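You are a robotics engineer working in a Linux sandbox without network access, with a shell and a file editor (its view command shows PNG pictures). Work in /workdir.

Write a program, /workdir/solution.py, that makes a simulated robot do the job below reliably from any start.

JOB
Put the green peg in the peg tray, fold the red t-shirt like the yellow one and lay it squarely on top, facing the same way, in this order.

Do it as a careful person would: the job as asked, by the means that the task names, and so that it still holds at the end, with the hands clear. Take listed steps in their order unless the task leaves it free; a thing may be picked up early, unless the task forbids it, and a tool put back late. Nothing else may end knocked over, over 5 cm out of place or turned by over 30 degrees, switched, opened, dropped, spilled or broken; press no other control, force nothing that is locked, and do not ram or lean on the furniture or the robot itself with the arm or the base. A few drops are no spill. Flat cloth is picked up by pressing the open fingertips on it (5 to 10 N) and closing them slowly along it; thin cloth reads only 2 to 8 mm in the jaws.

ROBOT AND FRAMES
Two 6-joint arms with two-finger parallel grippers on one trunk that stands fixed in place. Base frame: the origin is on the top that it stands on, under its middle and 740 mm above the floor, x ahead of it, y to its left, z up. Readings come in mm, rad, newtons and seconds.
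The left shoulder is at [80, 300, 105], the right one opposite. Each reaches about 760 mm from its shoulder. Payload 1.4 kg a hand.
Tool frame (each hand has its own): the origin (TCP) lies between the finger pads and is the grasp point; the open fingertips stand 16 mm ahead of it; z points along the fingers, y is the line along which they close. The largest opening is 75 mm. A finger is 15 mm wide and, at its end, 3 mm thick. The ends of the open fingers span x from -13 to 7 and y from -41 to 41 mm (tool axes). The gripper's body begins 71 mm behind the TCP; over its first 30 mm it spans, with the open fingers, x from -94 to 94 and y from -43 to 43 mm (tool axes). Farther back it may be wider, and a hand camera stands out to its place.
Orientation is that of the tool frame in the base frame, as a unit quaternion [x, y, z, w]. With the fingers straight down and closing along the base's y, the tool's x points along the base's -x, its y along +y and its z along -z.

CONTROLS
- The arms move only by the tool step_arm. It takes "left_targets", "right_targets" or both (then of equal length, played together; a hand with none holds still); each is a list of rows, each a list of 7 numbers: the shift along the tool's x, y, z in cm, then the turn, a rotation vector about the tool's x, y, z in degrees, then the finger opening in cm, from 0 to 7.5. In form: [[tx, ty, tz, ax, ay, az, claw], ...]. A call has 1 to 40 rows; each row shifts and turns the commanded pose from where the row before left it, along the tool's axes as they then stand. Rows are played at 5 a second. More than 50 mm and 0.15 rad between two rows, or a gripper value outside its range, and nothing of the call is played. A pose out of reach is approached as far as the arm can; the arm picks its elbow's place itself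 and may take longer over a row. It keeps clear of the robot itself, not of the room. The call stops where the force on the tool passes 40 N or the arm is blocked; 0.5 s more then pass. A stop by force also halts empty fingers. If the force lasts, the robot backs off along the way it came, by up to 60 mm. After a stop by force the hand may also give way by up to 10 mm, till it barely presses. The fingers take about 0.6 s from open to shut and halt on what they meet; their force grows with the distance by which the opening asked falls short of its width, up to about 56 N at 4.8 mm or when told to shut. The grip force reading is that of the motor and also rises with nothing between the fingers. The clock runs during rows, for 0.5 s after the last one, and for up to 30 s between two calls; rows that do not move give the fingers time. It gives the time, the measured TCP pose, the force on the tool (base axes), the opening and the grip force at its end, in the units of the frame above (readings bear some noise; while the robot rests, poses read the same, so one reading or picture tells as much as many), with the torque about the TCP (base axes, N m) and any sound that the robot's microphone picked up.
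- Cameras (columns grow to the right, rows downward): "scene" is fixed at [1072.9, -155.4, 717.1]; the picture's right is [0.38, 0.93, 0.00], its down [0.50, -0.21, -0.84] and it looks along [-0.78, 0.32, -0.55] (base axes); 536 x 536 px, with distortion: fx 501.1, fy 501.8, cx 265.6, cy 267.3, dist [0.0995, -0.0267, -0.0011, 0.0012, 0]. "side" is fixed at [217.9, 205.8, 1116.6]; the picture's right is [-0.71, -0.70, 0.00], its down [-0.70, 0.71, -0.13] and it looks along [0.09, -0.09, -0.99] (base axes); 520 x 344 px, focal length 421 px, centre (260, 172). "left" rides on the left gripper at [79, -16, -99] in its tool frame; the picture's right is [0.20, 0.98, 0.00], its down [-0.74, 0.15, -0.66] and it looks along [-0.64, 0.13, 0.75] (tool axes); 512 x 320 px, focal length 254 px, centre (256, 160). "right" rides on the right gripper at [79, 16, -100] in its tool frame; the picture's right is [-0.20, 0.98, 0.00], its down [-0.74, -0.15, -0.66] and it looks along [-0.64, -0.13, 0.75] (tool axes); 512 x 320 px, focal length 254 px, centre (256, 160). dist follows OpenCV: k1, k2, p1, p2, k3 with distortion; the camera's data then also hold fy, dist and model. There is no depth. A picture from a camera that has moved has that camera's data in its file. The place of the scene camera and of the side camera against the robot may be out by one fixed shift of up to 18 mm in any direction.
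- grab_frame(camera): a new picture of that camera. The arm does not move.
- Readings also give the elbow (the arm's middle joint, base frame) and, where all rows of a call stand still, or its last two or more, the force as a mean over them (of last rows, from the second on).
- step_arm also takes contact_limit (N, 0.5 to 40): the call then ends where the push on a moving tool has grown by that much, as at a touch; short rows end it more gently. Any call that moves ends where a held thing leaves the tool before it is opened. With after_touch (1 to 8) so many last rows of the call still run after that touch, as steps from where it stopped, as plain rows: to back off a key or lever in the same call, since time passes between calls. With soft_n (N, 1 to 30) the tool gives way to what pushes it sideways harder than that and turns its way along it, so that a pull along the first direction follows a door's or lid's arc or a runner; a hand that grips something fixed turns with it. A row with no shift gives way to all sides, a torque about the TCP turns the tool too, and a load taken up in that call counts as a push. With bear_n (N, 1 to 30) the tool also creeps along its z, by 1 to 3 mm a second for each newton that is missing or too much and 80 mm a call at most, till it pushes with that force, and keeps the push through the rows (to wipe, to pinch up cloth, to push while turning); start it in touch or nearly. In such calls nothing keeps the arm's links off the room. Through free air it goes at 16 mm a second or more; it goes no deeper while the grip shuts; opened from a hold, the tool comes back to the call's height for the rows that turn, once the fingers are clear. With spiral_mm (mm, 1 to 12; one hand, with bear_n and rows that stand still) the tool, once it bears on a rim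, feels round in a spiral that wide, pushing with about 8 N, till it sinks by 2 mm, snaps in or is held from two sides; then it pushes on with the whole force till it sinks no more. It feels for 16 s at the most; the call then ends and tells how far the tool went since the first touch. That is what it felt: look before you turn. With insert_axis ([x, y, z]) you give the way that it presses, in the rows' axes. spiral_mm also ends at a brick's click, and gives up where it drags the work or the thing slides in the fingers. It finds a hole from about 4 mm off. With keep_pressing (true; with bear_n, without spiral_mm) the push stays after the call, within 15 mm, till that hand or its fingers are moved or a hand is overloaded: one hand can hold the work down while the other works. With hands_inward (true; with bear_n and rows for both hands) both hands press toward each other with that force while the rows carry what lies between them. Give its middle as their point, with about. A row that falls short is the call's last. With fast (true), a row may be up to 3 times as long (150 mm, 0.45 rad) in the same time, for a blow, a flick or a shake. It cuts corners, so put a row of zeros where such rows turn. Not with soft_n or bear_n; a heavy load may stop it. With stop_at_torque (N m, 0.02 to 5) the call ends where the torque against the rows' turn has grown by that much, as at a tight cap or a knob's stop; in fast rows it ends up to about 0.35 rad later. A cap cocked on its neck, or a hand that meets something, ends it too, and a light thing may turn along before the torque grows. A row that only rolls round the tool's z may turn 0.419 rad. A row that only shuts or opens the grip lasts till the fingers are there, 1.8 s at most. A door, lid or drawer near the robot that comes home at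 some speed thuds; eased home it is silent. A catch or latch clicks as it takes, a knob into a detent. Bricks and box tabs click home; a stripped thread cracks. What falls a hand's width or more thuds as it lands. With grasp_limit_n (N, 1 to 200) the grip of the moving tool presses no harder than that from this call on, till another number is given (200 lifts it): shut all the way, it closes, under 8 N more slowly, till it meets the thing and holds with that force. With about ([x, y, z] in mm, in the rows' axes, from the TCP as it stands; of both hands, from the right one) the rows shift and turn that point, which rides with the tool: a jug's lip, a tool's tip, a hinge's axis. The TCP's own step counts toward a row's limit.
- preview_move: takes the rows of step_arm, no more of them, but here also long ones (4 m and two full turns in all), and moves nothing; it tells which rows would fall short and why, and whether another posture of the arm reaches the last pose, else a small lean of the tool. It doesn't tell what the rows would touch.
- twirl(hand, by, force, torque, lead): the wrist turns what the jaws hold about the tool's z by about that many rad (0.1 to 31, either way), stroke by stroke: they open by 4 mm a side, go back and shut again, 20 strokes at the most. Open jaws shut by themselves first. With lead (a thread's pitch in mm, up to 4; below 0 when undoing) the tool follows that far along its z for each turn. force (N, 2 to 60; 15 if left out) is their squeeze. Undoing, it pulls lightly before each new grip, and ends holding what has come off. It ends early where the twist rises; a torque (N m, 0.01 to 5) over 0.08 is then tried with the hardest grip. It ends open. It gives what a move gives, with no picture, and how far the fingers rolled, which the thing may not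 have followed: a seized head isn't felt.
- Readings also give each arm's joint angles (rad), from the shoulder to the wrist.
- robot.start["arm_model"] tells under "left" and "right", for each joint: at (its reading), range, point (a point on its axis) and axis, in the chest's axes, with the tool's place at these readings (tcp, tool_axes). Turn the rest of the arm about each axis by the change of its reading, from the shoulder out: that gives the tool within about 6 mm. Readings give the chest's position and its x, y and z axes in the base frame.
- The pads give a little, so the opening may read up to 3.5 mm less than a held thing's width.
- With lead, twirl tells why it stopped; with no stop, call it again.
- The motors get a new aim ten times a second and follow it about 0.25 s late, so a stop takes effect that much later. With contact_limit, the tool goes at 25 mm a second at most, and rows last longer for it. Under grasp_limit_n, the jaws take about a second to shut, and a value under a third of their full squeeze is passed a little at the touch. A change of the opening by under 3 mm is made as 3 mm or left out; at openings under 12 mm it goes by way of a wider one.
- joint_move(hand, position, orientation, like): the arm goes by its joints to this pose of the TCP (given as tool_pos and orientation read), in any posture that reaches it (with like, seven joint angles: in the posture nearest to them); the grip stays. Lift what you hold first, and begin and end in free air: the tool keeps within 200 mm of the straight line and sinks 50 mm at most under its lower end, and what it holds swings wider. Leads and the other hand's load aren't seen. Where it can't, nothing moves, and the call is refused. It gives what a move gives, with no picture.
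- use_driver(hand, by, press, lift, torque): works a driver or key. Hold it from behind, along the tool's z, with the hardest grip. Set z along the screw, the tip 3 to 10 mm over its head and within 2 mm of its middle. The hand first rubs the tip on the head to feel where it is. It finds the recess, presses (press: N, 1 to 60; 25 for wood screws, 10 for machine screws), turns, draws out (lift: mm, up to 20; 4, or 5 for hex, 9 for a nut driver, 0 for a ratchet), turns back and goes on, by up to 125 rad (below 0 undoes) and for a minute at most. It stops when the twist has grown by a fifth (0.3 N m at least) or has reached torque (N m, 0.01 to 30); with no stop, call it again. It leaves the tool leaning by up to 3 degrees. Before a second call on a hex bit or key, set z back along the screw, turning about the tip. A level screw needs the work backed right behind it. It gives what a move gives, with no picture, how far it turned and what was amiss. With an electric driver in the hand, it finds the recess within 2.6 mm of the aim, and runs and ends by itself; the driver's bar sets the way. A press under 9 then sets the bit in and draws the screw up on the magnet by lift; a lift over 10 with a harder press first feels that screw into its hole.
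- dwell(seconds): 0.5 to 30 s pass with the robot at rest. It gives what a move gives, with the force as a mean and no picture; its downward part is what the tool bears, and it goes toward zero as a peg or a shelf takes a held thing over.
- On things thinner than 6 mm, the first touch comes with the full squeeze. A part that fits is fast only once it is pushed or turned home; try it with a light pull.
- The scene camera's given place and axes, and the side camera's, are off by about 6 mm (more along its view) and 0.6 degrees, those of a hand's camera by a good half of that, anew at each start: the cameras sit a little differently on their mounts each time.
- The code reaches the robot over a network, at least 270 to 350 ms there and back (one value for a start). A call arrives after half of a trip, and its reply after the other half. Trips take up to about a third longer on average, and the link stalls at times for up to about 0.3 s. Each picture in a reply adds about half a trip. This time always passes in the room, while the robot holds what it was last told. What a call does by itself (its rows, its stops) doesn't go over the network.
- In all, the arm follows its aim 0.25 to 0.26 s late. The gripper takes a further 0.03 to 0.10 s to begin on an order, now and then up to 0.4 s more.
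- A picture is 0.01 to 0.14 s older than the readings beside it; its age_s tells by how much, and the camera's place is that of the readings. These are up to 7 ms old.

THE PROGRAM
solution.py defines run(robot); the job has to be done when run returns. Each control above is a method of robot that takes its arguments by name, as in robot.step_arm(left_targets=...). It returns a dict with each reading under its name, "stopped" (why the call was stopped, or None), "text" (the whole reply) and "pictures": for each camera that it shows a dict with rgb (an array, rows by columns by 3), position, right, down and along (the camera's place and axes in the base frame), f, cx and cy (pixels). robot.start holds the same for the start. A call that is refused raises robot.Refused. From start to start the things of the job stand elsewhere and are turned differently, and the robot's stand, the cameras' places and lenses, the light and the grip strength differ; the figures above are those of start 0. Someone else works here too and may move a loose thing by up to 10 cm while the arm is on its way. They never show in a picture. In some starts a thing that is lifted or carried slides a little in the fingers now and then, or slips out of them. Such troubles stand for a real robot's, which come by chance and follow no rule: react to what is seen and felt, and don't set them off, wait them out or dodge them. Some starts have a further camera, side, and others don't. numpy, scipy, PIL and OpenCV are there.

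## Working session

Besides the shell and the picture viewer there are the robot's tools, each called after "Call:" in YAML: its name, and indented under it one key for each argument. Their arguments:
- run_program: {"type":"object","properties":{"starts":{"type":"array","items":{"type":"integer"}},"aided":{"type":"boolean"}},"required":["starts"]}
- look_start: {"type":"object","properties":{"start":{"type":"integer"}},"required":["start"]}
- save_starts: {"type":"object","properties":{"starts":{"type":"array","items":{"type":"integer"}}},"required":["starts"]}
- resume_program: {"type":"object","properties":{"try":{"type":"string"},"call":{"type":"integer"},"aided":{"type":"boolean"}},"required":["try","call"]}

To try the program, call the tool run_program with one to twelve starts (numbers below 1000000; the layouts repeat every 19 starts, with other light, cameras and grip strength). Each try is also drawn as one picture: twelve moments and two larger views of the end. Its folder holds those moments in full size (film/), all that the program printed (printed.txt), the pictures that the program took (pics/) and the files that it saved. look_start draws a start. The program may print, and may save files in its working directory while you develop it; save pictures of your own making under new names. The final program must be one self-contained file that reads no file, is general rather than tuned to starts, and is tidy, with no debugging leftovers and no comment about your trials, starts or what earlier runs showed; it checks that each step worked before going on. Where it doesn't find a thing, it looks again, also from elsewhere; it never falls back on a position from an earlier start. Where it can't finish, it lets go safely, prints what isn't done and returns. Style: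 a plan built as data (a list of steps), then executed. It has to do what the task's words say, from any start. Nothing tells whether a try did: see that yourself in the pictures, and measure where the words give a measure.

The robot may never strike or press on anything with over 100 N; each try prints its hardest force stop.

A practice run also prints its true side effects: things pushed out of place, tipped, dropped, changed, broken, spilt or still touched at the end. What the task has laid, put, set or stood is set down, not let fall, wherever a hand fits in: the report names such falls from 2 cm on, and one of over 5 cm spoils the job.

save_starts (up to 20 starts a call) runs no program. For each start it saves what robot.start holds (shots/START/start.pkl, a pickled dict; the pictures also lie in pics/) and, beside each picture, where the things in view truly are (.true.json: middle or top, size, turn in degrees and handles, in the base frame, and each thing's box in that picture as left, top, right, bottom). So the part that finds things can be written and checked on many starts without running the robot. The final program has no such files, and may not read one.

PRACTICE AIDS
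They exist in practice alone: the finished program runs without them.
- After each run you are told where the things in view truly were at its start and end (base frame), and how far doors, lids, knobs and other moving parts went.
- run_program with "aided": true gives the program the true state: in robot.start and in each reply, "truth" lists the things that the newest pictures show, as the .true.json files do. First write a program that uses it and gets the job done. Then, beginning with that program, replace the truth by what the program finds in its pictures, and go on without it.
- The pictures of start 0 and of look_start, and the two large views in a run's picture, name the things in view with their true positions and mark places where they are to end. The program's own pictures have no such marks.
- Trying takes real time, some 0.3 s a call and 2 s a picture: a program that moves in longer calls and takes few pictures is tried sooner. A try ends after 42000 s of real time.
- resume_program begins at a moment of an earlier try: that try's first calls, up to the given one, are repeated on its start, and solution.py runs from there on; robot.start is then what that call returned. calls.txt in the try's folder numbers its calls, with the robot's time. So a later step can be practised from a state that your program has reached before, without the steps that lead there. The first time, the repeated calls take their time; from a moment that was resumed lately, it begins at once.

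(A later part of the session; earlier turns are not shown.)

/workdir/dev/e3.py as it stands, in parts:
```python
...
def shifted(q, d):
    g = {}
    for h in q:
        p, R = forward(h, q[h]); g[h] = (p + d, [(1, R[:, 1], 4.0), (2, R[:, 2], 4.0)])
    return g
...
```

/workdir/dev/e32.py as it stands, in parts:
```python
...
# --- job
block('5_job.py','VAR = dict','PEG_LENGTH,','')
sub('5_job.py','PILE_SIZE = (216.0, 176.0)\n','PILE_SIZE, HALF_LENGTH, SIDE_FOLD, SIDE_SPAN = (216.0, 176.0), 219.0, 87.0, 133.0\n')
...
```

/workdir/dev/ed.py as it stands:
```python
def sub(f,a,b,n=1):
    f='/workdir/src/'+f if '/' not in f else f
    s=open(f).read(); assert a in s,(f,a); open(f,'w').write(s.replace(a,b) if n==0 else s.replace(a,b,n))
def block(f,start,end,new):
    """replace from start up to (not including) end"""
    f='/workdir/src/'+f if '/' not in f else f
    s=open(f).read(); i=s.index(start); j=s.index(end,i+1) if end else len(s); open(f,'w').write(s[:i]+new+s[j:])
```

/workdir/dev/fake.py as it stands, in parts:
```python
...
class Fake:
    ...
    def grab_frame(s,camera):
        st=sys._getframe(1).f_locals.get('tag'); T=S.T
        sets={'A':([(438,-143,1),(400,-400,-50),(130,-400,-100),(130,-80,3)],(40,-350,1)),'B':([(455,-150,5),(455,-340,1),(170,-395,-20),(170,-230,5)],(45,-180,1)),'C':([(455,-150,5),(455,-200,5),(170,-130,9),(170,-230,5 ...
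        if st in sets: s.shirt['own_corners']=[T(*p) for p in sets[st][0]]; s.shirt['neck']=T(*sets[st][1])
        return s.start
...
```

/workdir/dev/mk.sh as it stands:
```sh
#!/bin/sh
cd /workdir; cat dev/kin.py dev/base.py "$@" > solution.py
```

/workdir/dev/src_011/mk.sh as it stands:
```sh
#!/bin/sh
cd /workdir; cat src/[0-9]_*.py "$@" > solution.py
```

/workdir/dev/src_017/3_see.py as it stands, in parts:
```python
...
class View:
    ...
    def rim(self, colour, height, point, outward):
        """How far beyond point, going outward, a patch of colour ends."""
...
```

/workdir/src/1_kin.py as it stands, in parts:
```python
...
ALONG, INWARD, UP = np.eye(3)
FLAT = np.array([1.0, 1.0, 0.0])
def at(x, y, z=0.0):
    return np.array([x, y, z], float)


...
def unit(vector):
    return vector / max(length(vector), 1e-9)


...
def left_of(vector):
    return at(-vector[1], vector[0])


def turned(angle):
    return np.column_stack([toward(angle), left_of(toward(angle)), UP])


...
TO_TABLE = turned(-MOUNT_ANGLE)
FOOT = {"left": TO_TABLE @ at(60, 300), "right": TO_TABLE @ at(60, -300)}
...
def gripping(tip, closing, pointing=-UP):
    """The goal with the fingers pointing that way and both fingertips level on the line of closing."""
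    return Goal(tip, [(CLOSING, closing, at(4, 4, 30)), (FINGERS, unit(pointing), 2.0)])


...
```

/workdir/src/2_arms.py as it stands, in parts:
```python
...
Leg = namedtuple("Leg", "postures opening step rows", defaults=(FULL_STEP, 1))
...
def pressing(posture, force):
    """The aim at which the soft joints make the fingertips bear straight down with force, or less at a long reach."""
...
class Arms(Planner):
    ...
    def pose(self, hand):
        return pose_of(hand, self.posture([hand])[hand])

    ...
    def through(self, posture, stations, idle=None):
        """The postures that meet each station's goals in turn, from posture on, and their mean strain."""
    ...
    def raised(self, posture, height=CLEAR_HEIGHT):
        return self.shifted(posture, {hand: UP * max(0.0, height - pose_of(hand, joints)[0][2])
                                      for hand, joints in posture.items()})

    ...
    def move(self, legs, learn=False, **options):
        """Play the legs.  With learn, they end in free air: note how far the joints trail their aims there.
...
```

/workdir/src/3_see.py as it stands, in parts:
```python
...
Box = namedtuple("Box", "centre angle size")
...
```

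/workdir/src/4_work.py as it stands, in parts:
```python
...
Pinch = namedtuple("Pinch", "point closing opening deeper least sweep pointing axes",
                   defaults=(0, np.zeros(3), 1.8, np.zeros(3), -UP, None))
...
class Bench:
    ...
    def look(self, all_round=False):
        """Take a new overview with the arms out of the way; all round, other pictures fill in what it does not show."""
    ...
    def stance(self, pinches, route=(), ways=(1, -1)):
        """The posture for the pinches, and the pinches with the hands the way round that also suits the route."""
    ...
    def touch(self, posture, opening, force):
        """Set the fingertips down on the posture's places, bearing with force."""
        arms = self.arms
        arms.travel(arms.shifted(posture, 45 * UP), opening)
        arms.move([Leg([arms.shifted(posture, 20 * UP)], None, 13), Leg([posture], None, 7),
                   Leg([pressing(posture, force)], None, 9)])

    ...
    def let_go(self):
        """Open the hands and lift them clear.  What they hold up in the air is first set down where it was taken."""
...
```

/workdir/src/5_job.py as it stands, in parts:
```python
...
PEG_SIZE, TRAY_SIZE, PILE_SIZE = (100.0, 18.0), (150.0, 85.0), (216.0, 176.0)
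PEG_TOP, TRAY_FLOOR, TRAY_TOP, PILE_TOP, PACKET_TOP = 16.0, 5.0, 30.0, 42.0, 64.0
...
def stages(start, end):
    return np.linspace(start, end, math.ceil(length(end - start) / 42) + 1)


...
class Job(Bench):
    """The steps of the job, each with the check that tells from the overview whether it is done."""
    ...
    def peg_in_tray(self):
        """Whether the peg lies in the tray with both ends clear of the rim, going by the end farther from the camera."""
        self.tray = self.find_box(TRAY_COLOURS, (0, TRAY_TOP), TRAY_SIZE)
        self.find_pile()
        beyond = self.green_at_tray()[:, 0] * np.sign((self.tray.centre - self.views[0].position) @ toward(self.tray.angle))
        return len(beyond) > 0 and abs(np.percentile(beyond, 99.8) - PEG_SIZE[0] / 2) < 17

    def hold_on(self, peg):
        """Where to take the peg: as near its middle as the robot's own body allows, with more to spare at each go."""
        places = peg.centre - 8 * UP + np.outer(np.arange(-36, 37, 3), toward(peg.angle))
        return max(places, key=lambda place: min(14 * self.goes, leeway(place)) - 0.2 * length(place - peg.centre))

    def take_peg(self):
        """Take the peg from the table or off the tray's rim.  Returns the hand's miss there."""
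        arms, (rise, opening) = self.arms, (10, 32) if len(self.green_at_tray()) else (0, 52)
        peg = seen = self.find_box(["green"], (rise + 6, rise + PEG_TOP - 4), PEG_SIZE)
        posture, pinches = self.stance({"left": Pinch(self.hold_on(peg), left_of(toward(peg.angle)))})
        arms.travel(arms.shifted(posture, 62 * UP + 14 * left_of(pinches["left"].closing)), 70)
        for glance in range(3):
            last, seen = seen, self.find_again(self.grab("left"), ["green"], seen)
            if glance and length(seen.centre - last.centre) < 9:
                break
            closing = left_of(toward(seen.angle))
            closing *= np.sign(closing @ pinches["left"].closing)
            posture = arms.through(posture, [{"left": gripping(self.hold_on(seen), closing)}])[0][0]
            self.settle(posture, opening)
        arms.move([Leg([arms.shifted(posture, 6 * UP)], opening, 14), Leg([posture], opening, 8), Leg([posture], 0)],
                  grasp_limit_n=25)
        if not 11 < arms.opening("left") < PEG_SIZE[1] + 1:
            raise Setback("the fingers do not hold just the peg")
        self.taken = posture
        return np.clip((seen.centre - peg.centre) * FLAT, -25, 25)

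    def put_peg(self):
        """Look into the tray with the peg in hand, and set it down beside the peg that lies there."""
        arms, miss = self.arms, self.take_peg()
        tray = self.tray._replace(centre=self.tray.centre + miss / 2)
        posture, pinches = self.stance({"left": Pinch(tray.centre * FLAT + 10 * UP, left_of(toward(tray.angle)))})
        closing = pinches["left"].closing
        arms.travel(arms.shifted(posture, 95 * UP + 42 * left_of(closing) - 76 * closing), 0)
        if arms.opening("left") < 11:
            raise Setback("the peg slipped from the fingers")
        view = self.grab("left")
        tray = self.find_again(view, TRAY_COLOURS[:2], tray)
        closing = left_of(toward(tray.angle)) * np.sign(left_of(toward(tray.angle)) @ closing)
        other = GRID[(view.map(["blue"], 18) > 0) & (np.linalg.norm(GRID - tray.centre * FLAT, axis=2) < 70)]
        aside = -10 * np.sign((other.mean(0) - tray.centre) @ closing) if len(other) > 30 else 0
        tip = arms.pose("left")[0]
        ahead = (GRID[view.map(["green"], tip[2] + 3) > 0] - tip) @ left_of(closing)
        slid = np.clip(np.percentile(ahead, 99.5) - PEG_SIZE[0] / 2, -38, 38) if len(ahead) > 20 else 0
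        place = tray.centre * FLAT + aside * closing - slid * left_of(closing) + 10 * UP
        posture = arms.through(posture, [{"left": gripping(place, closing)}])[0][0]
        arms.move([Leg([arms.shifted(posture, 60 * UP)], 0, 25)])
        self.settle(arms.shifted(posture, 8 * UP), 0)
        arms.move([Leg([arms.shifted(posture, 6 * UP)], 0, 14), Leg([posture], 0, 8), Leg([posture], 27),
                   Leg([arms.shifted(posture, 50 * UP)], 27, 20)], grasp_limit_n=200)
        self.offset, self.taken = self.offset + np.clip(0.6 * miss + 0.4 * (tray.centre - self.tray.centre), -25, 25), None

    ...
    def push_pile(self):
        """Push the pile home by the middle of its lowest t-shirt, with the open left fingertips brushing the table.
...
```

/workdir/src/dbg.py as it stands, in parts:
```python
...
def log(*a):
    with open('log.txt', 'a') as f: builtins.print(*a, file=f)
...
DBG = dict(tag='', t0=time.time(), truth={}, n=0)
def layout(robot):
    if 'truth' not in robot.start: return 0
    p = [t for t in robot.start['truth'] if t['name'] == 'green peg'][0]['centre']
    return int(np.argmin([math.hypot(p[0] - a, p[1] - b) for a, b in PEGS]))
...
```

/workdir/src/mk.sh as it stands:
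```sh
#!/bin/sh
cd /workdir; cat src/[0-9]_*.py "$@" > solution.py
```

Call:
run_program:
  starts: [580,0,1,2,3,7,13,16]
  aided: true

```text
start 580: the program ran to its end; ended at 48 s after 20 calls; force stops 0; side effects: none; picture: runs/048_start580/film.png
truly, at the start (base frame, mm): green peg middle [196.0, -209.0, 8.0], turned 64.0 degrees; peg tray top [485.0, 513.0, 5.0], turned 62.0 degrees; red t-shirt middle [347.0, 131.0, 26.0], its own corners (two of the hem, then the upper outer ends) [[336.0, 147.0, 1.0], [332.0, 80.0, 1.0], [330.0, 38.0, 5.0], [334.0, 229.0, 1.0]], the middle of its top edge [283.0, 36.0, 1.0], 24% lying open; folded yellow t-shirt middle [562.0, 252.0, 31.0], turned 49.0 degrees; folded blue t-shirt middle [558.0, 249.0, 10.0], turned 47.0 degrees; peg tray middle [485.0, 513.0, 15.0], turned 62.0 degrees; blue peg middle [468.0, 528.0, 13.0], turned 65.0 degrees
truly, at the end (base frame, mm): green peg middle [504.0, 517.0, 13.0], turned -121.0 degrees; peg tray top [485.0, 513.0, 5.0], turned 62.0 degrees; red t-shirt middle [347.0, 131.0, 26.0], its own corners (two of the hem, then the upper outer ends) [[336.0, 147.0, 1.0], [332.0, 80.0, 1.0], [330.0, 38.0, 5.0], [334.0, 229.0, 1.0]], the middle of its top edge [283.0, 36.0, 1.0], 24% lying open; blue peg middle [468.0, 528.0, 13.0], turned 65.0 degrees; peg tray middle [485.0, 513.0, 15.0], turned 62.0 degrees
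Done.

start 0: the program ran to its end; ended at 72 s after 34 calls; force stops 0; side effects: none; picture: runs/048_start0/film.png
truly, at the start (base frame, mm): green peg middle [252.0, -82.0, 8.0], turned 65.0 degrees; peg tray top [421.0, 533.0, 5.0], turned 42.0 degrees; red t-shirt middle [318.0, 105.0, 26.0], its own corners (two of the hem, then the upper outer ends) [[306.0, 119.0, 1.0], [310.0, 52.0, 1.0], [313.0, 10.0, 5.0], [293.0, 200.0, 1.0]], the middle of its top edge [266.0, 2.0, 1.0], 24% lying open; folded yellow t-shirt middle [606.0, 292.0, 31.0], turned 46.0 degrees; folded blue t-shirt middle [605.0, 289.0, 10.0], turned 43.0 degrees; peg tray middle [421.0, 533.0, 15.0], turned 42.0 degrees; blue peg middle [410.0, 552.0, 13.0], turned 45.0 degrees
truly, at the end (base frame, mm): green peg middle [426.0, 517.0, 13.0], turned -138.0 degrees; peg tray top [416.0, 528.0, 5.0], turned 41.0 degrees; red t-shirt middle [318.0, 105.0, 26.0], its own corners (two of the hem, then the upper outer ends) [[306.0, 119.0, 1.0], [310.0, 52.0, 1.0], [313.0, 10.0, 5.0], [293.0, 200.0, 1.0]], the middle of its top edge [266.0, 2.0, 1.0], 24% lying open; blue peg middle [406.0, 549.0, 13.0], turned 44.0 degrees; peg tray middle [416.0, 528.0, 15.0], turned 41.0 degrees
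Done.

start 1: the program ran to its end; ended at 50 s after 20 calls; force stops 0; side effects: none; picture: runs/048_start1/film.png
truly, at the start (base frame, mm): green peg middle [206.0, -194.0, 8.0], turned 13.0 degrees; peg tray top [354.0, 400.0, 5.0], turned 45.0 degrees; red t-shirt middle [334.0, 126.0, 26.0], its own corners (two of the hem, then the upper outer ends) [[331.0, 145.0, 1.0], [298.0, 87.0, 1.0], [278.0, 50.0, 5.0], [365.0, 220.0, 1.0]], the middle of its top edge [235.0, 68.0, 1.0], 24% lying open; peg tray middle [354.0, 400.0, 15.0], turned 45.0 degrees; blue peg middle [342.0, 420.0, 13.0], turned 48.0 degrees; folded yellow t-shirt middle [573.0, 264.0, 31.0], turned 41.0 degrees; folded blue t-shirt middle [575.0, 263.0, 10.0], turned 38.0 degrees
truly, at the end (base frame, mm): green peg middle [355.0, 392.0, 13.0], turned -138.0 degrees; peg tray top [354.0, 400.0, 5.0], turned 45.0 degrees; red t-shirt middle [334.0, 126.0, 26.0], its own corners (two of the hem, then the upper outer ends) [[331.0, 145.0, 1.0], [298.0, 87.0, 1.0], [278.0, 50.0, 5.0], [365.0, 220.0, 1.0]], the middle of its top edge [235.0, 68.0, 1.0], 24% lying open; blue peg middle [342.0, 420.0, 13.0], turned 48.0 degrees; peg tray middle [354.0, 400.0, 15.0], turned 45.0 degrees
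Done.

start 2: the program ran to its end; ended at 75 s after 33 calls; force stops 0; side effects: none; picture: runs/048_start2/film.png
truly, at the start (base frame, mm): green peg middle [263.0, -172.0, 8.0], turned -179.0 degrees; peg tray top [401.0, 439.0, 5.0], turned 61.0 degrees; red t-shirt middle [369.0, 138.0, 26.0], its own corners (two of the hem, then the upper outer ends) [[369.0, 157.0, 1.0], [328.0, 104.0, 1.0], [302.0, 70.0, 5.0], [414.0, 226.0, 1.0]], the middle of its top edge [262.0, 95.0, 1.0], 24% lying open; peg tray middle [401.0, 439.0, 15.0], turned 61.0 degrees; blue peg middle [384.0, 454.0, 13.0], turned 64.0 degrees; folded yellow t-shirt middle [663.0, 351.0, 31.0], turned 50.0 degrees; folded blue t-shirt middle [658.0, 347.0, 10.0], turned 47.0 degrees
truly, at the end (base frame, mm): green peg middle [408.0, 434.0, 13.0], turned 61.0 degrees; peg tray top [401.0, 439.0, 5.0], turned 61.0 degrees; red t-shirt middle [369.0, 138.0, 26.0], its own corners (two of the hem, then the upper outer ends) [[369.0, 157.0, 1.0], [328.0, 104.0, 1.0], [302.0, 70.0, 5.0], [414.0, 226.0, 1.0]], the middle of its top edge [262.0, 95.0, 1.0], 24% lying open; blue peg middle [384.0, 454.0, 13.0], turned 64.0 degrees; peg tray middle [401.0, 439.0, 15.0], turned 61.0 degrees
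Done.

start 3: the program ran to its end; ended at 46 s after 21 calls; force stops 0; side effects: none; picture: runs/048_start3/film.png
truly, at the start (base frame, mm): green peg middle [315.0, -24.0, 8.0], turned 12.0 degrees; peg tray top [390.0, 568.0, 5.0], turned 9.0 degrees; red t-shirt middle [294.0, 173.0, 26.0], its own corners (two of the hem, then the upper outer ends) [[281.0, 187.0, 1.0], [284.0, 121.0, 1.0], [287.0, 78.0, 5.0], [270.0, 269.0, 1.0]], the middle of its top edge [241.0, 71.0, 1.0], 24% lying open; peg tray middle [390.0, 568.0, 15.0], turned 9.0 degrees; folded yellow t-shirt middle [660.0, 421.0, 31.0], turned 41.0 degrees; folded blue t-shirt middle [661.0, 420.0, 10.0], turned 39.0 degrees; blue peg middle [391.0, 590.0, 13.0], turned 12.0 degrees
truly, at the end (base frame, mm): green peg middle [388.0, 549.0, 13.0], turned 8.0 degrees; peg tray top [390.0, 568.0, 5.0], turned 9.0 degrees; red t-shirt middle [294.0, 173.0, 26.0], its own corners (two of the hem, then the upper outer ends) [[281.0, 187.0, 1.0], [284.0, 121.0, 1.0], [287.0, 78.0, 5.0], [270.0, 269.0, 1.0]], the middle of its top edge [241.0, 71.0, 1.0], 24% lying open; blue peg middle [391.0, 590.0, 13.0], turned 12.0 degrees; peg tray middle [390.0, 568.0, 15.0], turned 9.0 degrees
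Done.

start 7: the program ran to its end; ended at 92 s after 48 calls; force stops 0; side effects: none; picture: runs/048_start7/film.png
truly, at the start (base frame, mm): green peg middle [225.0, 153.0, 8.0], turned -87.0 degrees; peg tray top [386.0, 538.0, 5.0], turned 30.0 degrees; red t-shirt middle [406.0, 141.0, 26.0], its own corners (two of the hem, then the upper outer ends) [[400.0, 159.0, 1.0], [377.0, 96.0, 1.0], [363.0, 56.0, 5.0], [420.0, 239.0, 1.0]], the middle of its top edge [317.0, 67.0, 1.0], 24% lying open; peg tray middle [386.0, 538.0, 15.0], turned 30.0 degrees; blue peg middle [379.0, 560.0, 13.0], turned 33.0 degrees; folded yellow t-shirt middle [691.0, 381.0, 31.0], turned 52.0 degrees; folded blue t-shirt middle [685.0, 376.0, 10.0], turned 50.0 degrees
truly, at the end (base frame, mm): green peg middle [389.0, 518.0, 13.0], turned 28.0 degrees; peg tray top [386.0, 536.0, 5.0], turned 30.0 degrees; red t-shirt middle [406.0, 141.0, 26.0], its own corners (two of the hem, then the upper outer ends) [[400.0, 159.0, 1.0], [377.0, 96.0, 1.0], [363.0, 56.0, 5.0], [420.0, 239.0, 1.0]], the middle of its top edge [317.0, 67.0, 1.0], 24% lying open; blue peg middle [379.0, 558.0, 13.0], turned 33.0 degrees; peg tray middle [386.0, 536.0, 15.0], turned 30.0 degrees
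Done.

start 13: the program ran to its end; ended at 67 s after 33 calls; force stops 0; side effects: none; picture: runs/048_start13/film.png
truly, at the start (base frame, mm): green peg middle [273.0, -64.0, 8.0], turned 25.0 degrees; peg tray top [355.0, 448.0, 5.0], turned 84.0 degrees; red t-shirt middle [330.0, 196.0, 26.0], its own corners (two of the hem, then the upper outer ends) [[318.0, 211.0, 1.0], [320.0, 144.0, 1.0], [323.0, 102.0, 5.0], [306.0, 292.0, 1.0]], the middle of its top edge [276.0, 95.0, 1.0], 24% lying open; folded yellow t-shirt middle [559.0, 319.0, 31.0], turned 43.0 degrees; peg tray middle [355.0, 448.0, 15.0], turned 84.0 degrees; folded blue t-shirt middle [559.0, 318.0, 10.0], turned 41.0 degrees; blue peg middle [334.0, 455.0, 13.0], turned 87.0 degrees
truly, at the end (base frame, mm): green peg middle [369.0, 437.0, 13.0], turned 84.0 degrees; peg tray top [356.0, 449.0, 5.0], turned 83.0 degrees; red t-shirt middle [330.0, 196.0, 26.0], its own corners (two of the hem, then the upper outer ends) [[318.0, 211.0, 1.0], [320.0, 144.0, 1.0], [323.0, 102.0, 5.0], [306.0, 292.0, 1.0]], the middle of its top edge [276.0, 95.0, 1.0], 24% lying open; blue peg middle [334.0, 456.0, 13.0], turned 86.0 degrees; peg tray middle [356.0, 449.0, 15.0], turned 83.0 degrees
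Done.

start 16: the program ran to its end; ended at 49 s after 21 calls; force stops 0; side effects: none; picture: runs/048_start16/film.png
truly, at the start (base frame, mm): green peg middle [233.0, -151.0, 8.0], turned -134.0 degrees; peg tray top [401.0, 396.0, 5.0], turned 48.0 degrees; red t-shirt middle [354.0, 79.0, 26.0], its own corners (two of the hem, then the upper outer ends) [[345.0, 96.0, 1.0], [333.0, 30.0, 1.0], [326.0, -12.0, 5.0], [353.0, 178.0, 1.0]], the middle of its top edge [279.0, -8.0, 1.0], 24% lying open; peg tray middle [401.0, 396.0, 15.0], turned 48.0 degrees; blue peg middle [388.0, 415.0, 13.0], turned 51.0 degrees; folded yellow t-shirt middle [578.0, 270.0, 31.0], turned 44.0 degrees; folded blue t-shirt middle [578.0, 267.0, 10.0], turned 42.0 degrees
truly, at the end (base frame, mm): green peg middle [404.0, 384.0, 13.0], turned 52.0 degrees; peg tray top [401.0, 396.0, 5.0], turned 48.0 degrees; red t-shirt middle [354.0, 79.0, 26.0], its own corners (two of the hem, then the upper outer ends) [[345.0, 96.0, 1.0], [333.0, 30.0, 1.0], [326.0, -12.0, 5.0], [353.0, 178.0, 1.0]], the middle of its top edge [279.0, -8.0, 1.0], 24% lying open; blue peg middle [388.0, 415.0, 13.0], turned 51.0 degrees; peg tray middle [401.0, 396.0, 15.0], turned 48.0 degrees
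Done.
```

```bash
cd /workdir; for d in runs/048_*; do echo $d; grep -h "NOTE\|SETB\|STANCE\|row [0-9]" $d/log.txt | cut -c1-200; cat $d/printed.txt; done
```

```text
runs/048_start0
   NOTE peg [-537.1  344.    -7. ] blue [ 4.5 21.5 -2. ] tray [421.0, 533.0, 15.0] offset [0. 0. 0.]
   NOTE peg [-537.1  344.    -7. ] blue [ 4.5 21.5 -2. ] tray [421.0, 533.0, 15.0] offset [0. 0. 0.]
   NOTE peg [-16.2  11.1  -2. ] blue [ 6.2 22.4 -2. ] tray [416.0, 528.0, 15.0] offset [-10.  -13.6   0. ]
   NOTE peg [-16.2  11.1  -2. ] blue [ 6.2 22.4 -2. ] tray [416.0, 528.0, 15.0] offset [-10.  -13.6   0. ]
   NOTE peg [ 0.3 14.9 -2. ] blue [ 6.2 22.4 -2. ] tray [416.0, 528.0, 15.0] offset [ -9.6 -14.4   0. ]
Done.
runs/048_start1
   NOTE peg [-524.7  315.4   -7. ] blue [ 5.7 22.6 -2. ] tray [354.0, 400.0, 15.0] offset [0. 0. 0.]
   NOTE peg [-524.7  315.4   -7. ] blue [ 5.7 22.6 -2. ] tray [354.0, 400.0, 15.0] offset [0. 0. 0.]
   NOTE peg [-4.9  6.4 -2. ] blue [ 5.7 22.6 -2. ] tray [354.0, 400.0, 15.0] offset [ -1.2 -12.4   0. ]
Done.
runs/048_start13
   NOTE peg [-517.8  -28.    -7. ] blue [ 4.8 21.6 -2. ] tray [355.0, 448.0, 15.0] offset [0. 0. 0.]
   NOTE peg [-517.8  -28.    -7. ] blue [ 4.8 21.6 -2. ] tray [355.0, 448.0, 15.0] offset [0. 0. 0.]
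   NOTE peg [-30.6  15.3  12. ] blue [ 4.8 21.6 -2. ] tray [355.0, 448.0, 15.0] offset [  7.2 -10.    0. ]
   NOTE peg [-30.6  15.3  12. ] blue [ 4.8 21.6 -2. ] tray [355.0, 448.0, 15.0] offset [  7.2 -10.    0. ]
   NOTE peg [-10.3  14.4  -2. ] blue [ 4.3 22.7 -2. ] tray [356.0, 449.0, 15.0] offset [  6.  -12.4   0. ]
Done.
runs/048_start16
   NOTE peg [-518.9  241.2   -7. ] blue [ 5.4 22.4 -2. ] tray [401.0, 396.0, 15.0] offset [0. 0. 0.]
   NOTE peg [-518.9  241.2   -7. ] blue [ 5.4 22.4 -2. ] tray [401.0, 396.0, 15.0] offset [0. 0. 0.]
   NOTE peg [-6.9 10.3 -2. ] blue [ 5.4 22.4 -2. ] tray [401.0, 396.0, 15.0] offset [-5.6 16.4  0. ]
Done.
runs/048_start2
   NOTE peg [-601.3  175.5   -7. ] blue [ 4.9 22.1 -2. ] tray [401.0, 439.0, 15.0] offset [0. 0. 0.]
   NOTE peg [-601.3  175.5   -7. ] blue [ 4.9 22.1 -2. ] tray [401.0, 439.0, 15.0] offset [0. 0. 0.]
   NOTE peg [-18.9   9.3  -2. ] blue [ 4.9 22.1 -2. ] tray [401.0, 439.0, 15.0] offset [-24.6  -3.2   0. ]
   NOTE peg [-18.9   9.3  -2. ] blue [ 4.9 22.1 -2. ] tray [401.0, 439.0, 15.0] offset [-24.6  -3.2   0. ]
   NOTE peg [-1.   8.5 -2. ] blue [ 4.9 22.1 -2. ] tray [401.0, 439.0, 15.0] offset [-22.2  -3.6   0. ]
Done.
runs/048_start3
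   NOTE peg [-166.7  573.    -7. ] blue [ 4.4 21.6 -2. ] tray [390.0, 568.0, 15.0] offset [0. 0. 0.]
   NOTE peg [-166.7  573.    -7. ] blue [ 4.4 21.6 -2. ] tray [390.0, 568.0, 15.0] offset [0. 0. 0.]
   NOTE peg [-4.9 18.5 -2. ] blue [ 4.4 21.6 -2. ] tray [390.0, 568.0, 15.0] offset [  8.8 -23.8   0. ]
Done.
runs/048_start580
   NOTE peg [-773.2   83.8   -7. ] blue [ 5.3 22.1 -2. ] tray [485.0, 513.0, 15.0] offset [0. 0. 0.]
   NOTE peg [-773.2   83.8   -7. ] blue [ 5.3 22.1 -2. ] tray [485.0, 513.0, 15.0] offset [0. 0. 0.]
   NOTE peg [12.5 14.9 -2. ] blue [ 5.3 22.1 -2. ] tray [485.0, 513.0, 15.0] offset [-22.4   0.    0. ]
Done.
runs/048_start7
   NOTE peg [-331.9  252.9   -7. ] blue [ 4.9 22.6 -2. ] tray [386.0, 538.0, 15.0] offset [0. 0. 0.]
   NOTE peg [-331.9  252.9   -7. ] blue [ 4.9 22.6 -2. ] tray [386.0, 538.0, 15.0] offset [0. 0. 0.]
   NOTE peg [-31.1   9.8  12. ] blue [ 4.9 22.6 -2. ] tray [386.0, 538.0, 15.0] offset [-0.8 -4.   0. ]
   NOTE peg [-31.1   9.8  12. ] blue [ 4.9 22.6 -2. ] tray [386.0, 538.0, 15.0] offset [-0.8 -4.   0. ]
   NOTE peg [-18.3  13.7  -2. ] blue [ 4.9 22.6 -2. ] tray [386.0, 538.0, 15.0] offset [ -0.4 -15.6   0. ]
   NOTE peg [-18.3  13.7  -2. ] blue [ 4.9 22.6 -2. ] tray [386.0, 538.0, 15.0] offset [ -0.4 -15.6   0. ]
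   NOTE peg [-6.4 17.1 -2. ] blue [ 4.9 22.6 -2. ] tray [386.0, 536.0, 15.0] offset [ -6.8 -11.2   0. ]
Done.
```

```bash
cd /workdir; python3 - <<'EOF'
import sys; sys.path.insert(0,'dev')
from ed import *
sub('5_job.py','''Returns the hand's miss there."""
        arms, (rise''','''Returns the hand's miss there, and how far the peg's middle
        lies toward the camera's side of the hand.
        """
        arms, (rise''')
sub('5_job.py','''        """Take the peg from the table or off the tray's rim.  Returns the hand's miss there, and how far the peg's middle
        lies toward the camera's side of the hand.
''','''        """Take the peg from the table or off the tray's rim.

        Returns the hand's miss there, and how far the peg's middle lies toward the camera's side of the hand.
''')
sub('5_job.py','''        return np.clip((seen.centre - peg.centre) * FLAT, -25, 25)''','''        return np.clip((seen.centre - peg.centre) * FLAT, -25, 25), (seen.centre - self.hold_on(seen)) @ left_of(closing)''')
sub('5_job.py','arms, miss = self.arms, self.take_peg()','arms, (miss, slid) = self.arms, self.take_peg()')
sub('5_job.py','''        slid = np.clip(np.percentile(ahead, 99.5) - PEG_SIZE[0] / 2, -38, 38) if len(ahead) > 20 else 0
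''','''        if abs(slid) < 12 and len(ahead) > 20:
            slid = np.clip(np.percentile(ahead, 99.5) - PEG_SIZE[0] / 2, -30, 30)
''')
EOF
cat dev/r31.py; ls runs | grep "^02[7-9]\|^03[01]" | tr '\n' ' '; cat runs/043_start576/calls.txt | tr '\n' ';' | sed 's/ s step_arm/S/g; s/ s grab_frame/G/g'; cat runs/043_start576/printed.txt
```

```text
def run(robot):
    n = layout(robot); job = Job(robot); arms = job.arms
    log('VARIANT', n)
    K = ('folded yellow t-shirt', 'folded blue t-shirt')
    DBG['truth'].update({t['name']: t for t in robot.start['truth'] if 'centre' in t})
    def slabs():
        for cam in ('side', 'scene', 'left'):
            T = {t['name']: t for t in robot.grab_frame(camera=cam)['truth'] if 'centre' in t}
            DBG['truth'].update(T)
            if all(k in T for k in K): break
        return [TO_TABLE @ DBG['truth'][k]['centre'] for k in K]
    def box(): 
        t = DBG['truth'][K[0]]; return Box(TO_TABLE @ t['centre'] * FLAT + 39 * UP, math.radians(t['yaw'] + 45), PILE_SIZE)
    job.look(); job.peg_in_tray()
    job.home = home = box()
    r = max((TO_TABLE @ p)[0] for p in DBG['truth']['red t-shirt']['own_corners'])
    goal = at(max(r + 140, 430), home.centre[1])
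    def draw(goal, angle, force, ahead, stage, name):
        pile = box(); way = unit((goal - pile.centre) * FLAT)
        lead = ahead * way - 9 * INWARD + PILE_TOP * UP
        a, b = pile.centre * FLAT + lead, goal * FLAT + lead + 27 * way
        places = np.linspace(a, b, math.ceil(length(b - a) / 42) + 1)
        posture, spots = job.stance({"left": Pinch(places[0], left_of(unit((places.mean(0) - FOOT["left"]) * FLAT)))})
        turns = np.linspace(0, np.clip(angle - pile.angle, -0.25, 0.25), len(places))
        postures = arms.through(posture, [{"left": gripping(place, turned(turn) @ spots["left"].closing)} for place, turn in zip(places, turns)])[0]
        job.touch(posture, 0, force)
        y, b = [TO_TABLE @ DBG['truth'][k]['centre'] for k in K]; out = []; rel0 = (y - b)[0]
        for group in ([[p] for p in postures[1:]] if stage else [postures]):
            arms.move([Leg([pressing(one, force) for one in group], 0, 14)])
            if stage:
                y1, b1 = slabs(); out.append((round((y1 - y) @ way), round((y1 - y - b1 + b) @ way))); y, b = y1, b1
        arms.move([Leg([arms.shifted(arms.posture(["left"]), 25 * UP)], 0, 14), Leg([arms.raised(postures[-1], 90)], 0)])
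        y1, b1 = slabs(); out.append((round((y1 - y) @ way), round((y1 - y - b1 + b) @ way)))
        log('TRIAL', name, 'force', force, 'rel0 %d' % rel0, out, 'short %d' % ((goal - y1) @ way), 'angle', round(math.degrees(box().angle - angle)))
        return (y1 - b1)[0]
    t0 = time.time()
    for k in range(18):
        try:
            rel = draw(goal, math.radians(88), (14, 21)[k % 2], 42, True, 'in')
            job.pile = box(); job.push_pile(); y, b = slabs(); arms.boxes = [job.tray]
            log('TRIAL push rel %d -> %d' % (rel, (y - b)[0]), (y - home.centre).round()[:2], round(math.degrees(box().angle - home.angle)))
            if abs((y - b)[0]) > 45 or y[0] - goal[0] < 60: break
        except Setback as e:
            log('SETBACK', e); job.let_go(); slabs()
        if time.time() - t0 > 3600: break
027_start125 027_start129 027_start248 027_start252 027_start263 027_start271 027_start57 027_start95 028_start271 029_start271 030_start263 031_start125 031_start129 031_start136 031_start137 031_start250 031_start251 031_start252 031_start254 031_start255 031_start256 031_start271 031_start95 1 5.7S;2 6.0G;3 6.6G;4 13.4S;5 13.7G;6 14.2G;7 14.8G;8 22.5S;9 22.8G;10 24.5S;11 25.8S;12 26.1G;13 30.3S;14 36.7S;15 37.0G;16 38.9S;17 40.4S;18 43.6S;19 46.7S;20 47.0G;21 55.4S;22 55.7G;23 56.2G;24 57.9S;25 59.4S;26 62.7S;27 66.2S;28 69.0S;29 71.7S;30 74.2S;31 79.8S;32 80.1G;33 85.7S;34 86.0G;35 86.5G;36 88.2S;37 89.7S;38 92.5S;39 96.0S;40 99.0S;41 102.1S;42 104.4S;43 110.5S;44 110.8G;45 117.2S;46 117.5G;47 118.0G;48 119.6S;49 120.9S;50 124.0S;51 127.1S;52 130.7S;53 132.8S;54 138.0S;55 138.4G;56 143.2S;57 147.3S;58 153.5S;59 159.8S;60 161.7S;61 165.5S;62 165.8G;63 172.4S;64 176.3S;65 176.6G;66 177.1G;67 183.2S;68 190.1S;69 190.4G;70 190.9G;71 193.1S;72 194.8S;73 197.8S;74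 200.9S;75 203.6S;76 205.8S;77 208.9S;78 212.3S;79 214.4S;80 219.7S;81 220.0G;82 227.6S;83 230.0S;84 231.5S;85 232.9S;86 234.4S;87 235.8S;88 237.2S;89 238.7S;90 240.4S;91 241.8S;92 243.3S;93 244.7S;94 246.2S;95 248.2S;96 254.1S;97 254.4G;Not done: put the pile back in its place (its lowest t-shirt sticks out).
```

View /workdir/runs/043_start576/film.png

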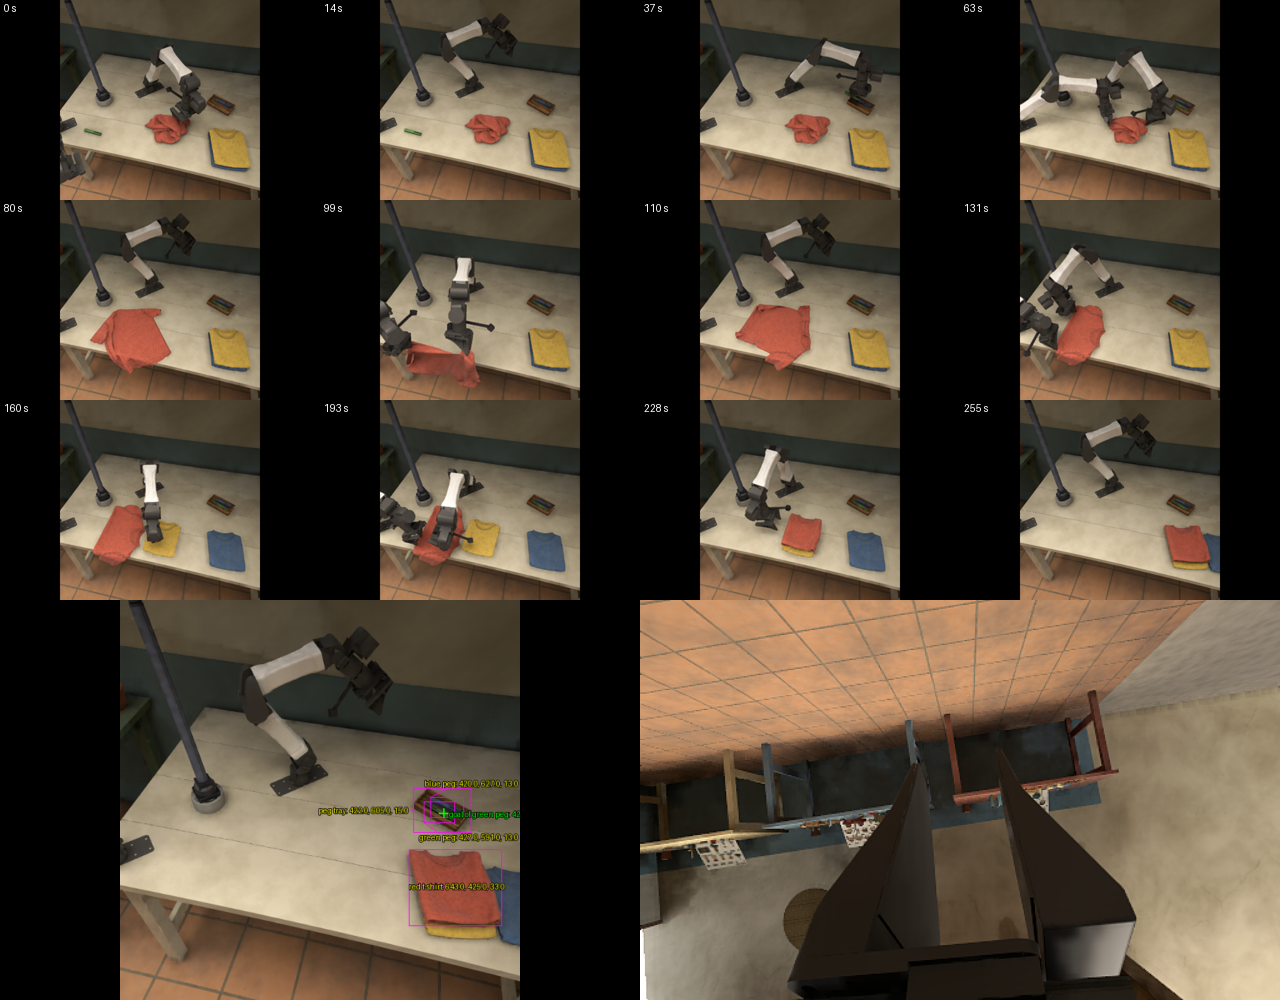

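```bash
cd /workdir; grep -h "TRIAL in" runs/031_start136/log.txt runs/031_start271/log.txt runs/031_start256/log.txt | head -30 | cut -c1-200; cat > dev/r49.py <<'EOF'
def run(robot):
    n = layout(robot); job = Job(robot); arms = job.arms
    log('VARIANT', n)
    K = ('folded yellow t-shirt', 'folded blue t-shirt')
    DBG['truth'].update({t['name']: t for t in robot.start['truth'] if 'centre' in t})
    def slabs():
        for cam in ('side', 'scene', 'left'):
            T = {t['name']: t for t in robot.grab_frame(camera=cam)['truth'] if 'centre' in t}
            DBG['truth'].update(T)
            if all(k in T for k in K): break
        return [TO_TABLE @ DBG['truth'][k]['centre'] for k in K]
    def box(): 
        t = DBG['truth'][K[0]]; return Box(TO_TABLE @ t['centre'] * FLAT + 39 * UP, math.radians(t['yaw'] + 45), PILE_SIZE)
    job.look(); job.peg_in_tray()
    job.home = home = box()
    def draw(force, ahead, inward, name):
        pile = box(); goal = at(410, job.edge + 160); way = unit((goal - pile.centre) * FLAT)
        top, turn = PILE_TOP * UP + inward * INWARD, np.clip(math.radians(88) - pile.angle, -0.25, 0.25)
        places = stages(pile.centre * FLAT + top + ahead * turned(-turn) @ way, goal * FLAT + top + (27 + ahead) * way)
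        posture, spots = job.stance({"left": Pinch(places[0], left_of(unit((places.mean(0) - FOOT["left"]) * FLAT)))})
        postures = arms.through(posture, [{"left": gripping(place, turned(part) @ spots["left"].closing)}
                                          for place, part in zip(places, np.linspace(0, turn, len(places)))])[0]
        job.touch(posture, 0, force)
        y, b = slabs(); out = []; rel0 = (y - b)[0]; f0 = arms.reading['left_wrist_force'][2]; z0 = arms.pose('left')[0][2]
        for one in postures[1:4]:
            arms.move([Leg([pressing(one, force)], 0, 14, rows) for rows in (1, 3)])
            y1, b1 = slabs(); out.append((round((y1 - y) @ way), round((y1 - y - b1 + b) @ way), round(arms.reading['left_wrist_force'][2]))); y, b = y1, b1
            if abs((y - b)[0]) > 25: break
        arms.move([Leg([arms.shifted(arms.posture(["left"]), 25 * UP)], 0, 14), Leg([arms.raised(one, 90)], 0)])
        y1, b1 = slabs()
        log('TRIAL', name, 'u %d' % pile.centre[0], 'z0 %d f0 %.1f' % (z0, f0), 'rel0 %d' % rel0, out)
        return (y1 - b1)[0]
    t0 = time.time()
    for k in range(8):
        try:
            rel = draw(14, 42, -11, 'in')
            job.pile = box(); job.push_pile(); y, b = slabs(); arms.boxes = [job.tray]
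            log('TRIAL push rel %d -> %d' % (rel, (y - b)[0]), (y - home.centre).round()[:2], round(math.degrees(box().angle - home.angle)))
            if abs((y - b)[0]) > 45: break
        except Setback as e:
            log('SETBACK', e); job.let_go(); slabs()
        if time.time() - t0 > 420: break
EOF
src/mk.sh src/dbg.py dev/r49.py
```

```text
TRIAL in force 14 rel0 2 [(0, 0), (28, 1), (37, 1), (40, 1), (64, 1), (39, 1), (11, -1)] short -1 angle 10
TRIAL in force 14 rel0 0 [(1, 1), (31, -1), (35, -1), (33, -1), (39, 0), (52, 0), (38, 0), (6, 1)] short -4 angle 15
TRIAL in force 14 rel0 4 [(1, 1), (34, 1), (28, -1), (36, 1), (37, -1), (52, 1), (37, 2), (8, 0)] short -4 angle 8
TRIAL in force 14 rel0 -5 [(-1, -1), (31, -1), (32, -1), (40, -1), (55, 0), (39, 0), (10, 1)] short -3 angle 7
TRIAL in force 14 rel0 7 [(26, -1), (30, 1), (40, 1), (48, 1), (36, 1), (7, -1)] short -17 angle 6
TRIAL in force 21 rel0 -7 [(0, 0), (15, 1), (44, 0), (41, 0), (25, 0), (33, 2)] short -2 angle -5
TRIAL in force 14 rel0 2 [(0, 0), (40, 1), (38, 1), (37, 0), (45, -1), (11, -1)] short -10 angle -24
TRIAL in force 21 rel0 1 [(0, 0), (1, 1), (57, 1), (47, -1), (43, 0), (22, 1)] short -7 angle -32
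TRIAL in force 14 rel0 0 [(0, 0), (42, -1), (38, 1), (38, -1), (47, 2), (12, 0)] short -12 angle -36
TRIAL in force 21 rel0 2 [(1, 1), (19, 0), (44, 0), (43, 0), (39, 0), (19, 2)] short 0 angle -38
TRIAL in force 14 rel0 2 [(1, 1), (42, 2), (39, 1), (35, 1), (14, -1)] short 0 angle 3
```

Call:
run_program:
  starts: [576,557,3,7]
  aided: true

```text
start 576: the program ran to its end; ended at 53 s after 26 calls; force stops 0; side effects: none; picture: runs/049_start576/film.png
truly, at the start (base frame, mm): green peg middle [191.0, -144.0, 8.0], turned 41.0 degrees; peg tray top [422.0, 605.0, 5.0], turned 17.0 degrees; red t-shirt middle [394.0, 234.0, 26.0], its own corners (two of the hem, then the upper outer ends) [[389.0, 253.0, 1.0], [361.0, 192.0, 1.0], [344.0, 153.0, 5.0], [416.0, 331.0, 1.0]], the middle of its top edge [300.0, 168.0, 1.0], 24% lying open; folded yellow t-shirt middle [658.0, 424.0, 31.0], turned 53.0 degrees; folded blue t-shirt middle [652.0, 419.0, 10.0], turned 50.0 degrees; peg tray middle [422.0, 605.0, 15.0], turned 17.0 degrees; blue peg middle [420.0, 627.0, 13.0], turned 20.0 degrees
truly, at the end (base frame, mm): green peg middle [191.0, -144.0, 8.0], turned 41.0 degrees; peg tray top [422.0, 605.0, 5.0], turned 17.0 degrees; red t-shirt middle [395.0, 234.0, 23.0], its own corners (two of the hem, then the upper outer ends) [[389.0, 253.0, 1.0], [361.0, 192.0, 1.0], [344.0, 153.0, 5.0], [416.0, 331.0, 1.0]], the middle of its top edge [298.0, 166.0, 2.0], 24% lying open; folded yellow t-shirt middle [652.0, 429.0, 31.0], turned 61.0 degrees; folded blue t-shirt middle [648.0, 423.0, 10.0], turned 58.0 degrees; peg tray middle [422.0, 605.0, 15.0], turned 17.0 degrees; blue peg middle [420.0, 627.0, 13.0], turned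 20.0 degrees

start 557: the program ran to its end; ended at 67 s after 33 calls; force stops 0; side effects: none; picture: runs/049_start557/film.png
truly, at the start (base frame, mm): green peg middle [191.0, -144.0, 8.0], turned 41.0 degrees; peg tray top [422.0, 605.0, 5.0], turned 17.0 degrees; red t-shirt middle [394.0, 234.0, 26.0], its own corners (two of the hem, then the upper outer ends) [[389.0, 253.0, 1.0], [361.0, 192.0, 1.0], [344.0, 153.0, 5.0], [416.0, 331.0, 1.0]], the middle of its top edge [300.0, 168.0, 1.0], 24% lying open; folded yellow t-shirt middle [658.0, 424.0, 31.0], turned 53.0 degrees; folded blue t-shirt middle [652.0, 419.0, 10.0], turned 50.0 degrees; peg tray middle [422.0, 605.0, 15.0], turned 17.0 degrees; blue peg middle [420.0, 627.0, 13.0], turned 20.0 degrees
truly, at the end (base frame, mm): green peg middle [191.0, -144.0, 8.0], turned 41.0 degrees; peg tray top [422.0, 605.0, 5.0], turned 17.0 degrees; red t-shirt middle [394.0, 234.0, 23.0], its own corners (two of the hem, then the upper outer ends) [[389.0, 253.0, 1.0], [361.0, 192.0, 1.0], [344.0, 153.0, 5.0], [416.0, 331.0, 1.0]], the middle of its top edge [298.0, 165.0, 2.0], 24% lying open; folded yellow t-shirt middle [649.0, 424.0, 31.0], turned 61.0 degrees; folded blue t-shirt middle [645.0, 419.0, 10.0], turned 58.0 degrees; peg tray middle [422.0, 605.0, 15.0], turned 17.0 degrees; blue peg middle [420.0, 627.0, 13.0], turned 20.0 degrees

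start 3: the program ran to its end; ended at 120 s after 59 calls; force stops 0; side effects: none; picture: runs/049_start3/film.png
truly, at the start (base frame, mm): green peg middle [315.0, -24.0, 8.0], turned 12.0 degrees; peg tray top [390.0, 568.0, 5.0], turned 9.0 degrees; red t-shirt middle [294.0, 173.0, 26.0], its own corners (two of the hem, then the upper outer ends) [[281.0, 187.0, 1.0], [284.0, 121.0, 1.0], [287.0, 78.0, 5.0], [270.0, 269.0, 1.0]], the middle of its top edge [241.0, 71.0, 1.0], 24% lying open; peg tray middle [390.0, 568.0, 15.0], turned 9.0 degrees; folded yellow t-shirt middle [660.0, 421.0, 31.0], turned 41.0 degrees; folded blue t-shirt middle [661.0, 420.0, 10.0], turned 39.0 degrees; blue peg middle [391.0, 590.0, 13.0], turned 12.0 degrees
truly, at the end (base frame, mm): green peg middle [315.0, -24.0, 8.0], turned 12.0 degrees; peg tray top [390.0, 568.0, 5.0], turned 9.0 degrees; red t-shirt middle [294.0, 173.0, 26.0], its own corners (two of the hem, then the upper outer ends) [[281.0, 187.0, 1.0], [284.0, 121.0, 1.0], [287.0, 78.0, 5.0], [270.0, 269.0, 1.0]], the middle of its top edge [241.0, 71.0, 1.0], 24% lying open; folded yellow t-shirt middle [634.0, 421.0, 31.0], turned 63.0 degrees; folded blue t-shirt middle [627.0, 428.0, 10.0], turned 59.0 degrees; peg tray middle [390.0, 568.0, 15.0], turned 9.0 degrees; blue peg middle [391.0, 590.0, 13.0], turned 12.0 degrees

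start 7: the program ran to its end; ended at 90 s after 45 calls; force stops 0; side effects: wj pile was pushed out of place; picture: runs/049_start7/film.png
truly, at the start (base frame, mm): green peg middle [225.0, 153.0, 8.0], turned -87.0 degrees; peg tray top [386.0, 538.0, 5.0], turned 30.0 degrees; red t-shirt middle [406.0, 141.0, 26.0], its own corners (two of the hem, then the upper outer ends) [[400.0, 159.0, 1.0], [377.0, 96.0, 1.0], [363.0, 56.0, 5.0], [420.0, 239.0, 1.0]], the middle of its top edge [317.0, 67.0, 1.0], 24% lying open; peg tray middle [386.0, 538.0, 15.0], turned 30.0 degrees; blue peg middle [379.0, 560.0, 13.0], turned 33.0 degrees; folded yellow t-shirt middle [691.0, 381.0, 31.0], turned 52.0 degrees; folded blue t-shirt middle [685.0, 376.0, 10.0], turned 50.0 degrees
truly, at the end (base frame, mm): green peg middle [225.0, 153.0, 8.0], turned -87.0 degrees; peg tray top [386.0, 538.0, 5.0], turned 30.0 degrees; red t-shirt middle [406.0, 141.0, 26.0], its own corners (two of the hem, then the upper outer ends) [[400.0, 159.0, 1.0], [377.0, 96.0, 1.0], [363.0, 56.0, 5.0], [420.0, 239.0, 1.0]], the middle of its top edge [317.0, 67.0, 1.0], 24% lying open; folded yellow t-shirt middle [659.0, 273.0, 31.0], turned 72.0 degrees; folded blue t-shirt middle [658.0, 297.0, 10.0], turned 65.0 degrees; peg tray middle [386.0, 538.0, 15.0], turned 30.0 degrees; blue peg middle [379.0, 560.0, 13.0], turned 33.0 degrees
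```

```bash
cd /workdir; for d in runs/049_*; do echo $d; grep -h "TRIAL\|SETB\|wrist" $d/log.txt | cut -c1-200; cat $d/printed.txt; done
```

```text
runs/049_start3
   wrist left [-1.  -0.3 -1.2]
   wrist right [-1.4  0.1  0.8]
SETBACK stopped in row 6 (left hand): the arm was blocked (hand on something outside); the commanded pose is now the measured one
SETBACK stopped in row 6 (left hand): the arm was blocked (hand on something outside); the commanded pose is now the measured one
TRIAL in u 736 z0 34 f0 13.3 rel0 -6 [(1, 1, 12), (29, 0, 14), (37, 0, 13)]
TRIAL push rel -7 -> 3 [-14.   6.] 22
TRIAL in u 750 z0 34 f0 14.0 rel0 2 [(0, 0, 11), (39, -1, 13), (41, 0, 16)]
TRIAL push rel 2 -> 0 [-18.  18.] 22
runs/049_start557
   wrist left [-0.9 -0.7  0.3]
   wrist right [-3.  -0.9 -0.7]
SETBACK stopped in row 6 (left hand): the arm was blocked (hand on something outside); the commanded pose is now the measured one
TRIAL in u 746 z0 38 f0 10.3 rel0 8 [(14, 1, 9), (33, 0, 13), (37, -1, 14)]
TRIAL push rel 7 -> 6 [-6.  6.] 8
runs/049_start576
   wrist left [-0.6 -1.1  0.3]
   wrist right [-3.  -0.8 -0.5]
TRIAL in u 765 z0 37 f0 12.1 rel0 7 [(1, 1, 11), (30, -1, 13), (37, 0, 14)]
TRIAL push rel 7 -> 7 [-1.  8.] 8
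runs/049_start7
   wrist left [-0.  -4.5  0.9]
   wrist right [ 3.5 -1.6  4. ]
SETBACK stopped in row 7 (left hand): the arm was blocked (hand on something outside); the commanded pose is now the measured one
SETBACK stopped in row 6 (left hand): the arm was blocked (hand on something outside); the commanded pose is now the measured one
SETBACK stopped in row 6 (left hand): the arm was blocked (hand on something outside); the commanded pose is now the measured one
SETBACK stopped in row 7 (left hand): the arm was blocked (hand on something outside); the commanded pose is now the measured one
SETBACK stopped in row 7 (left hand): the arm was blocked (hand on something outside); the commanded pose is now the measured one
SETBACK stopped in row 7 (left hand): the arm was blocked (hand on something outside); the commanded pose is now the measured one
```

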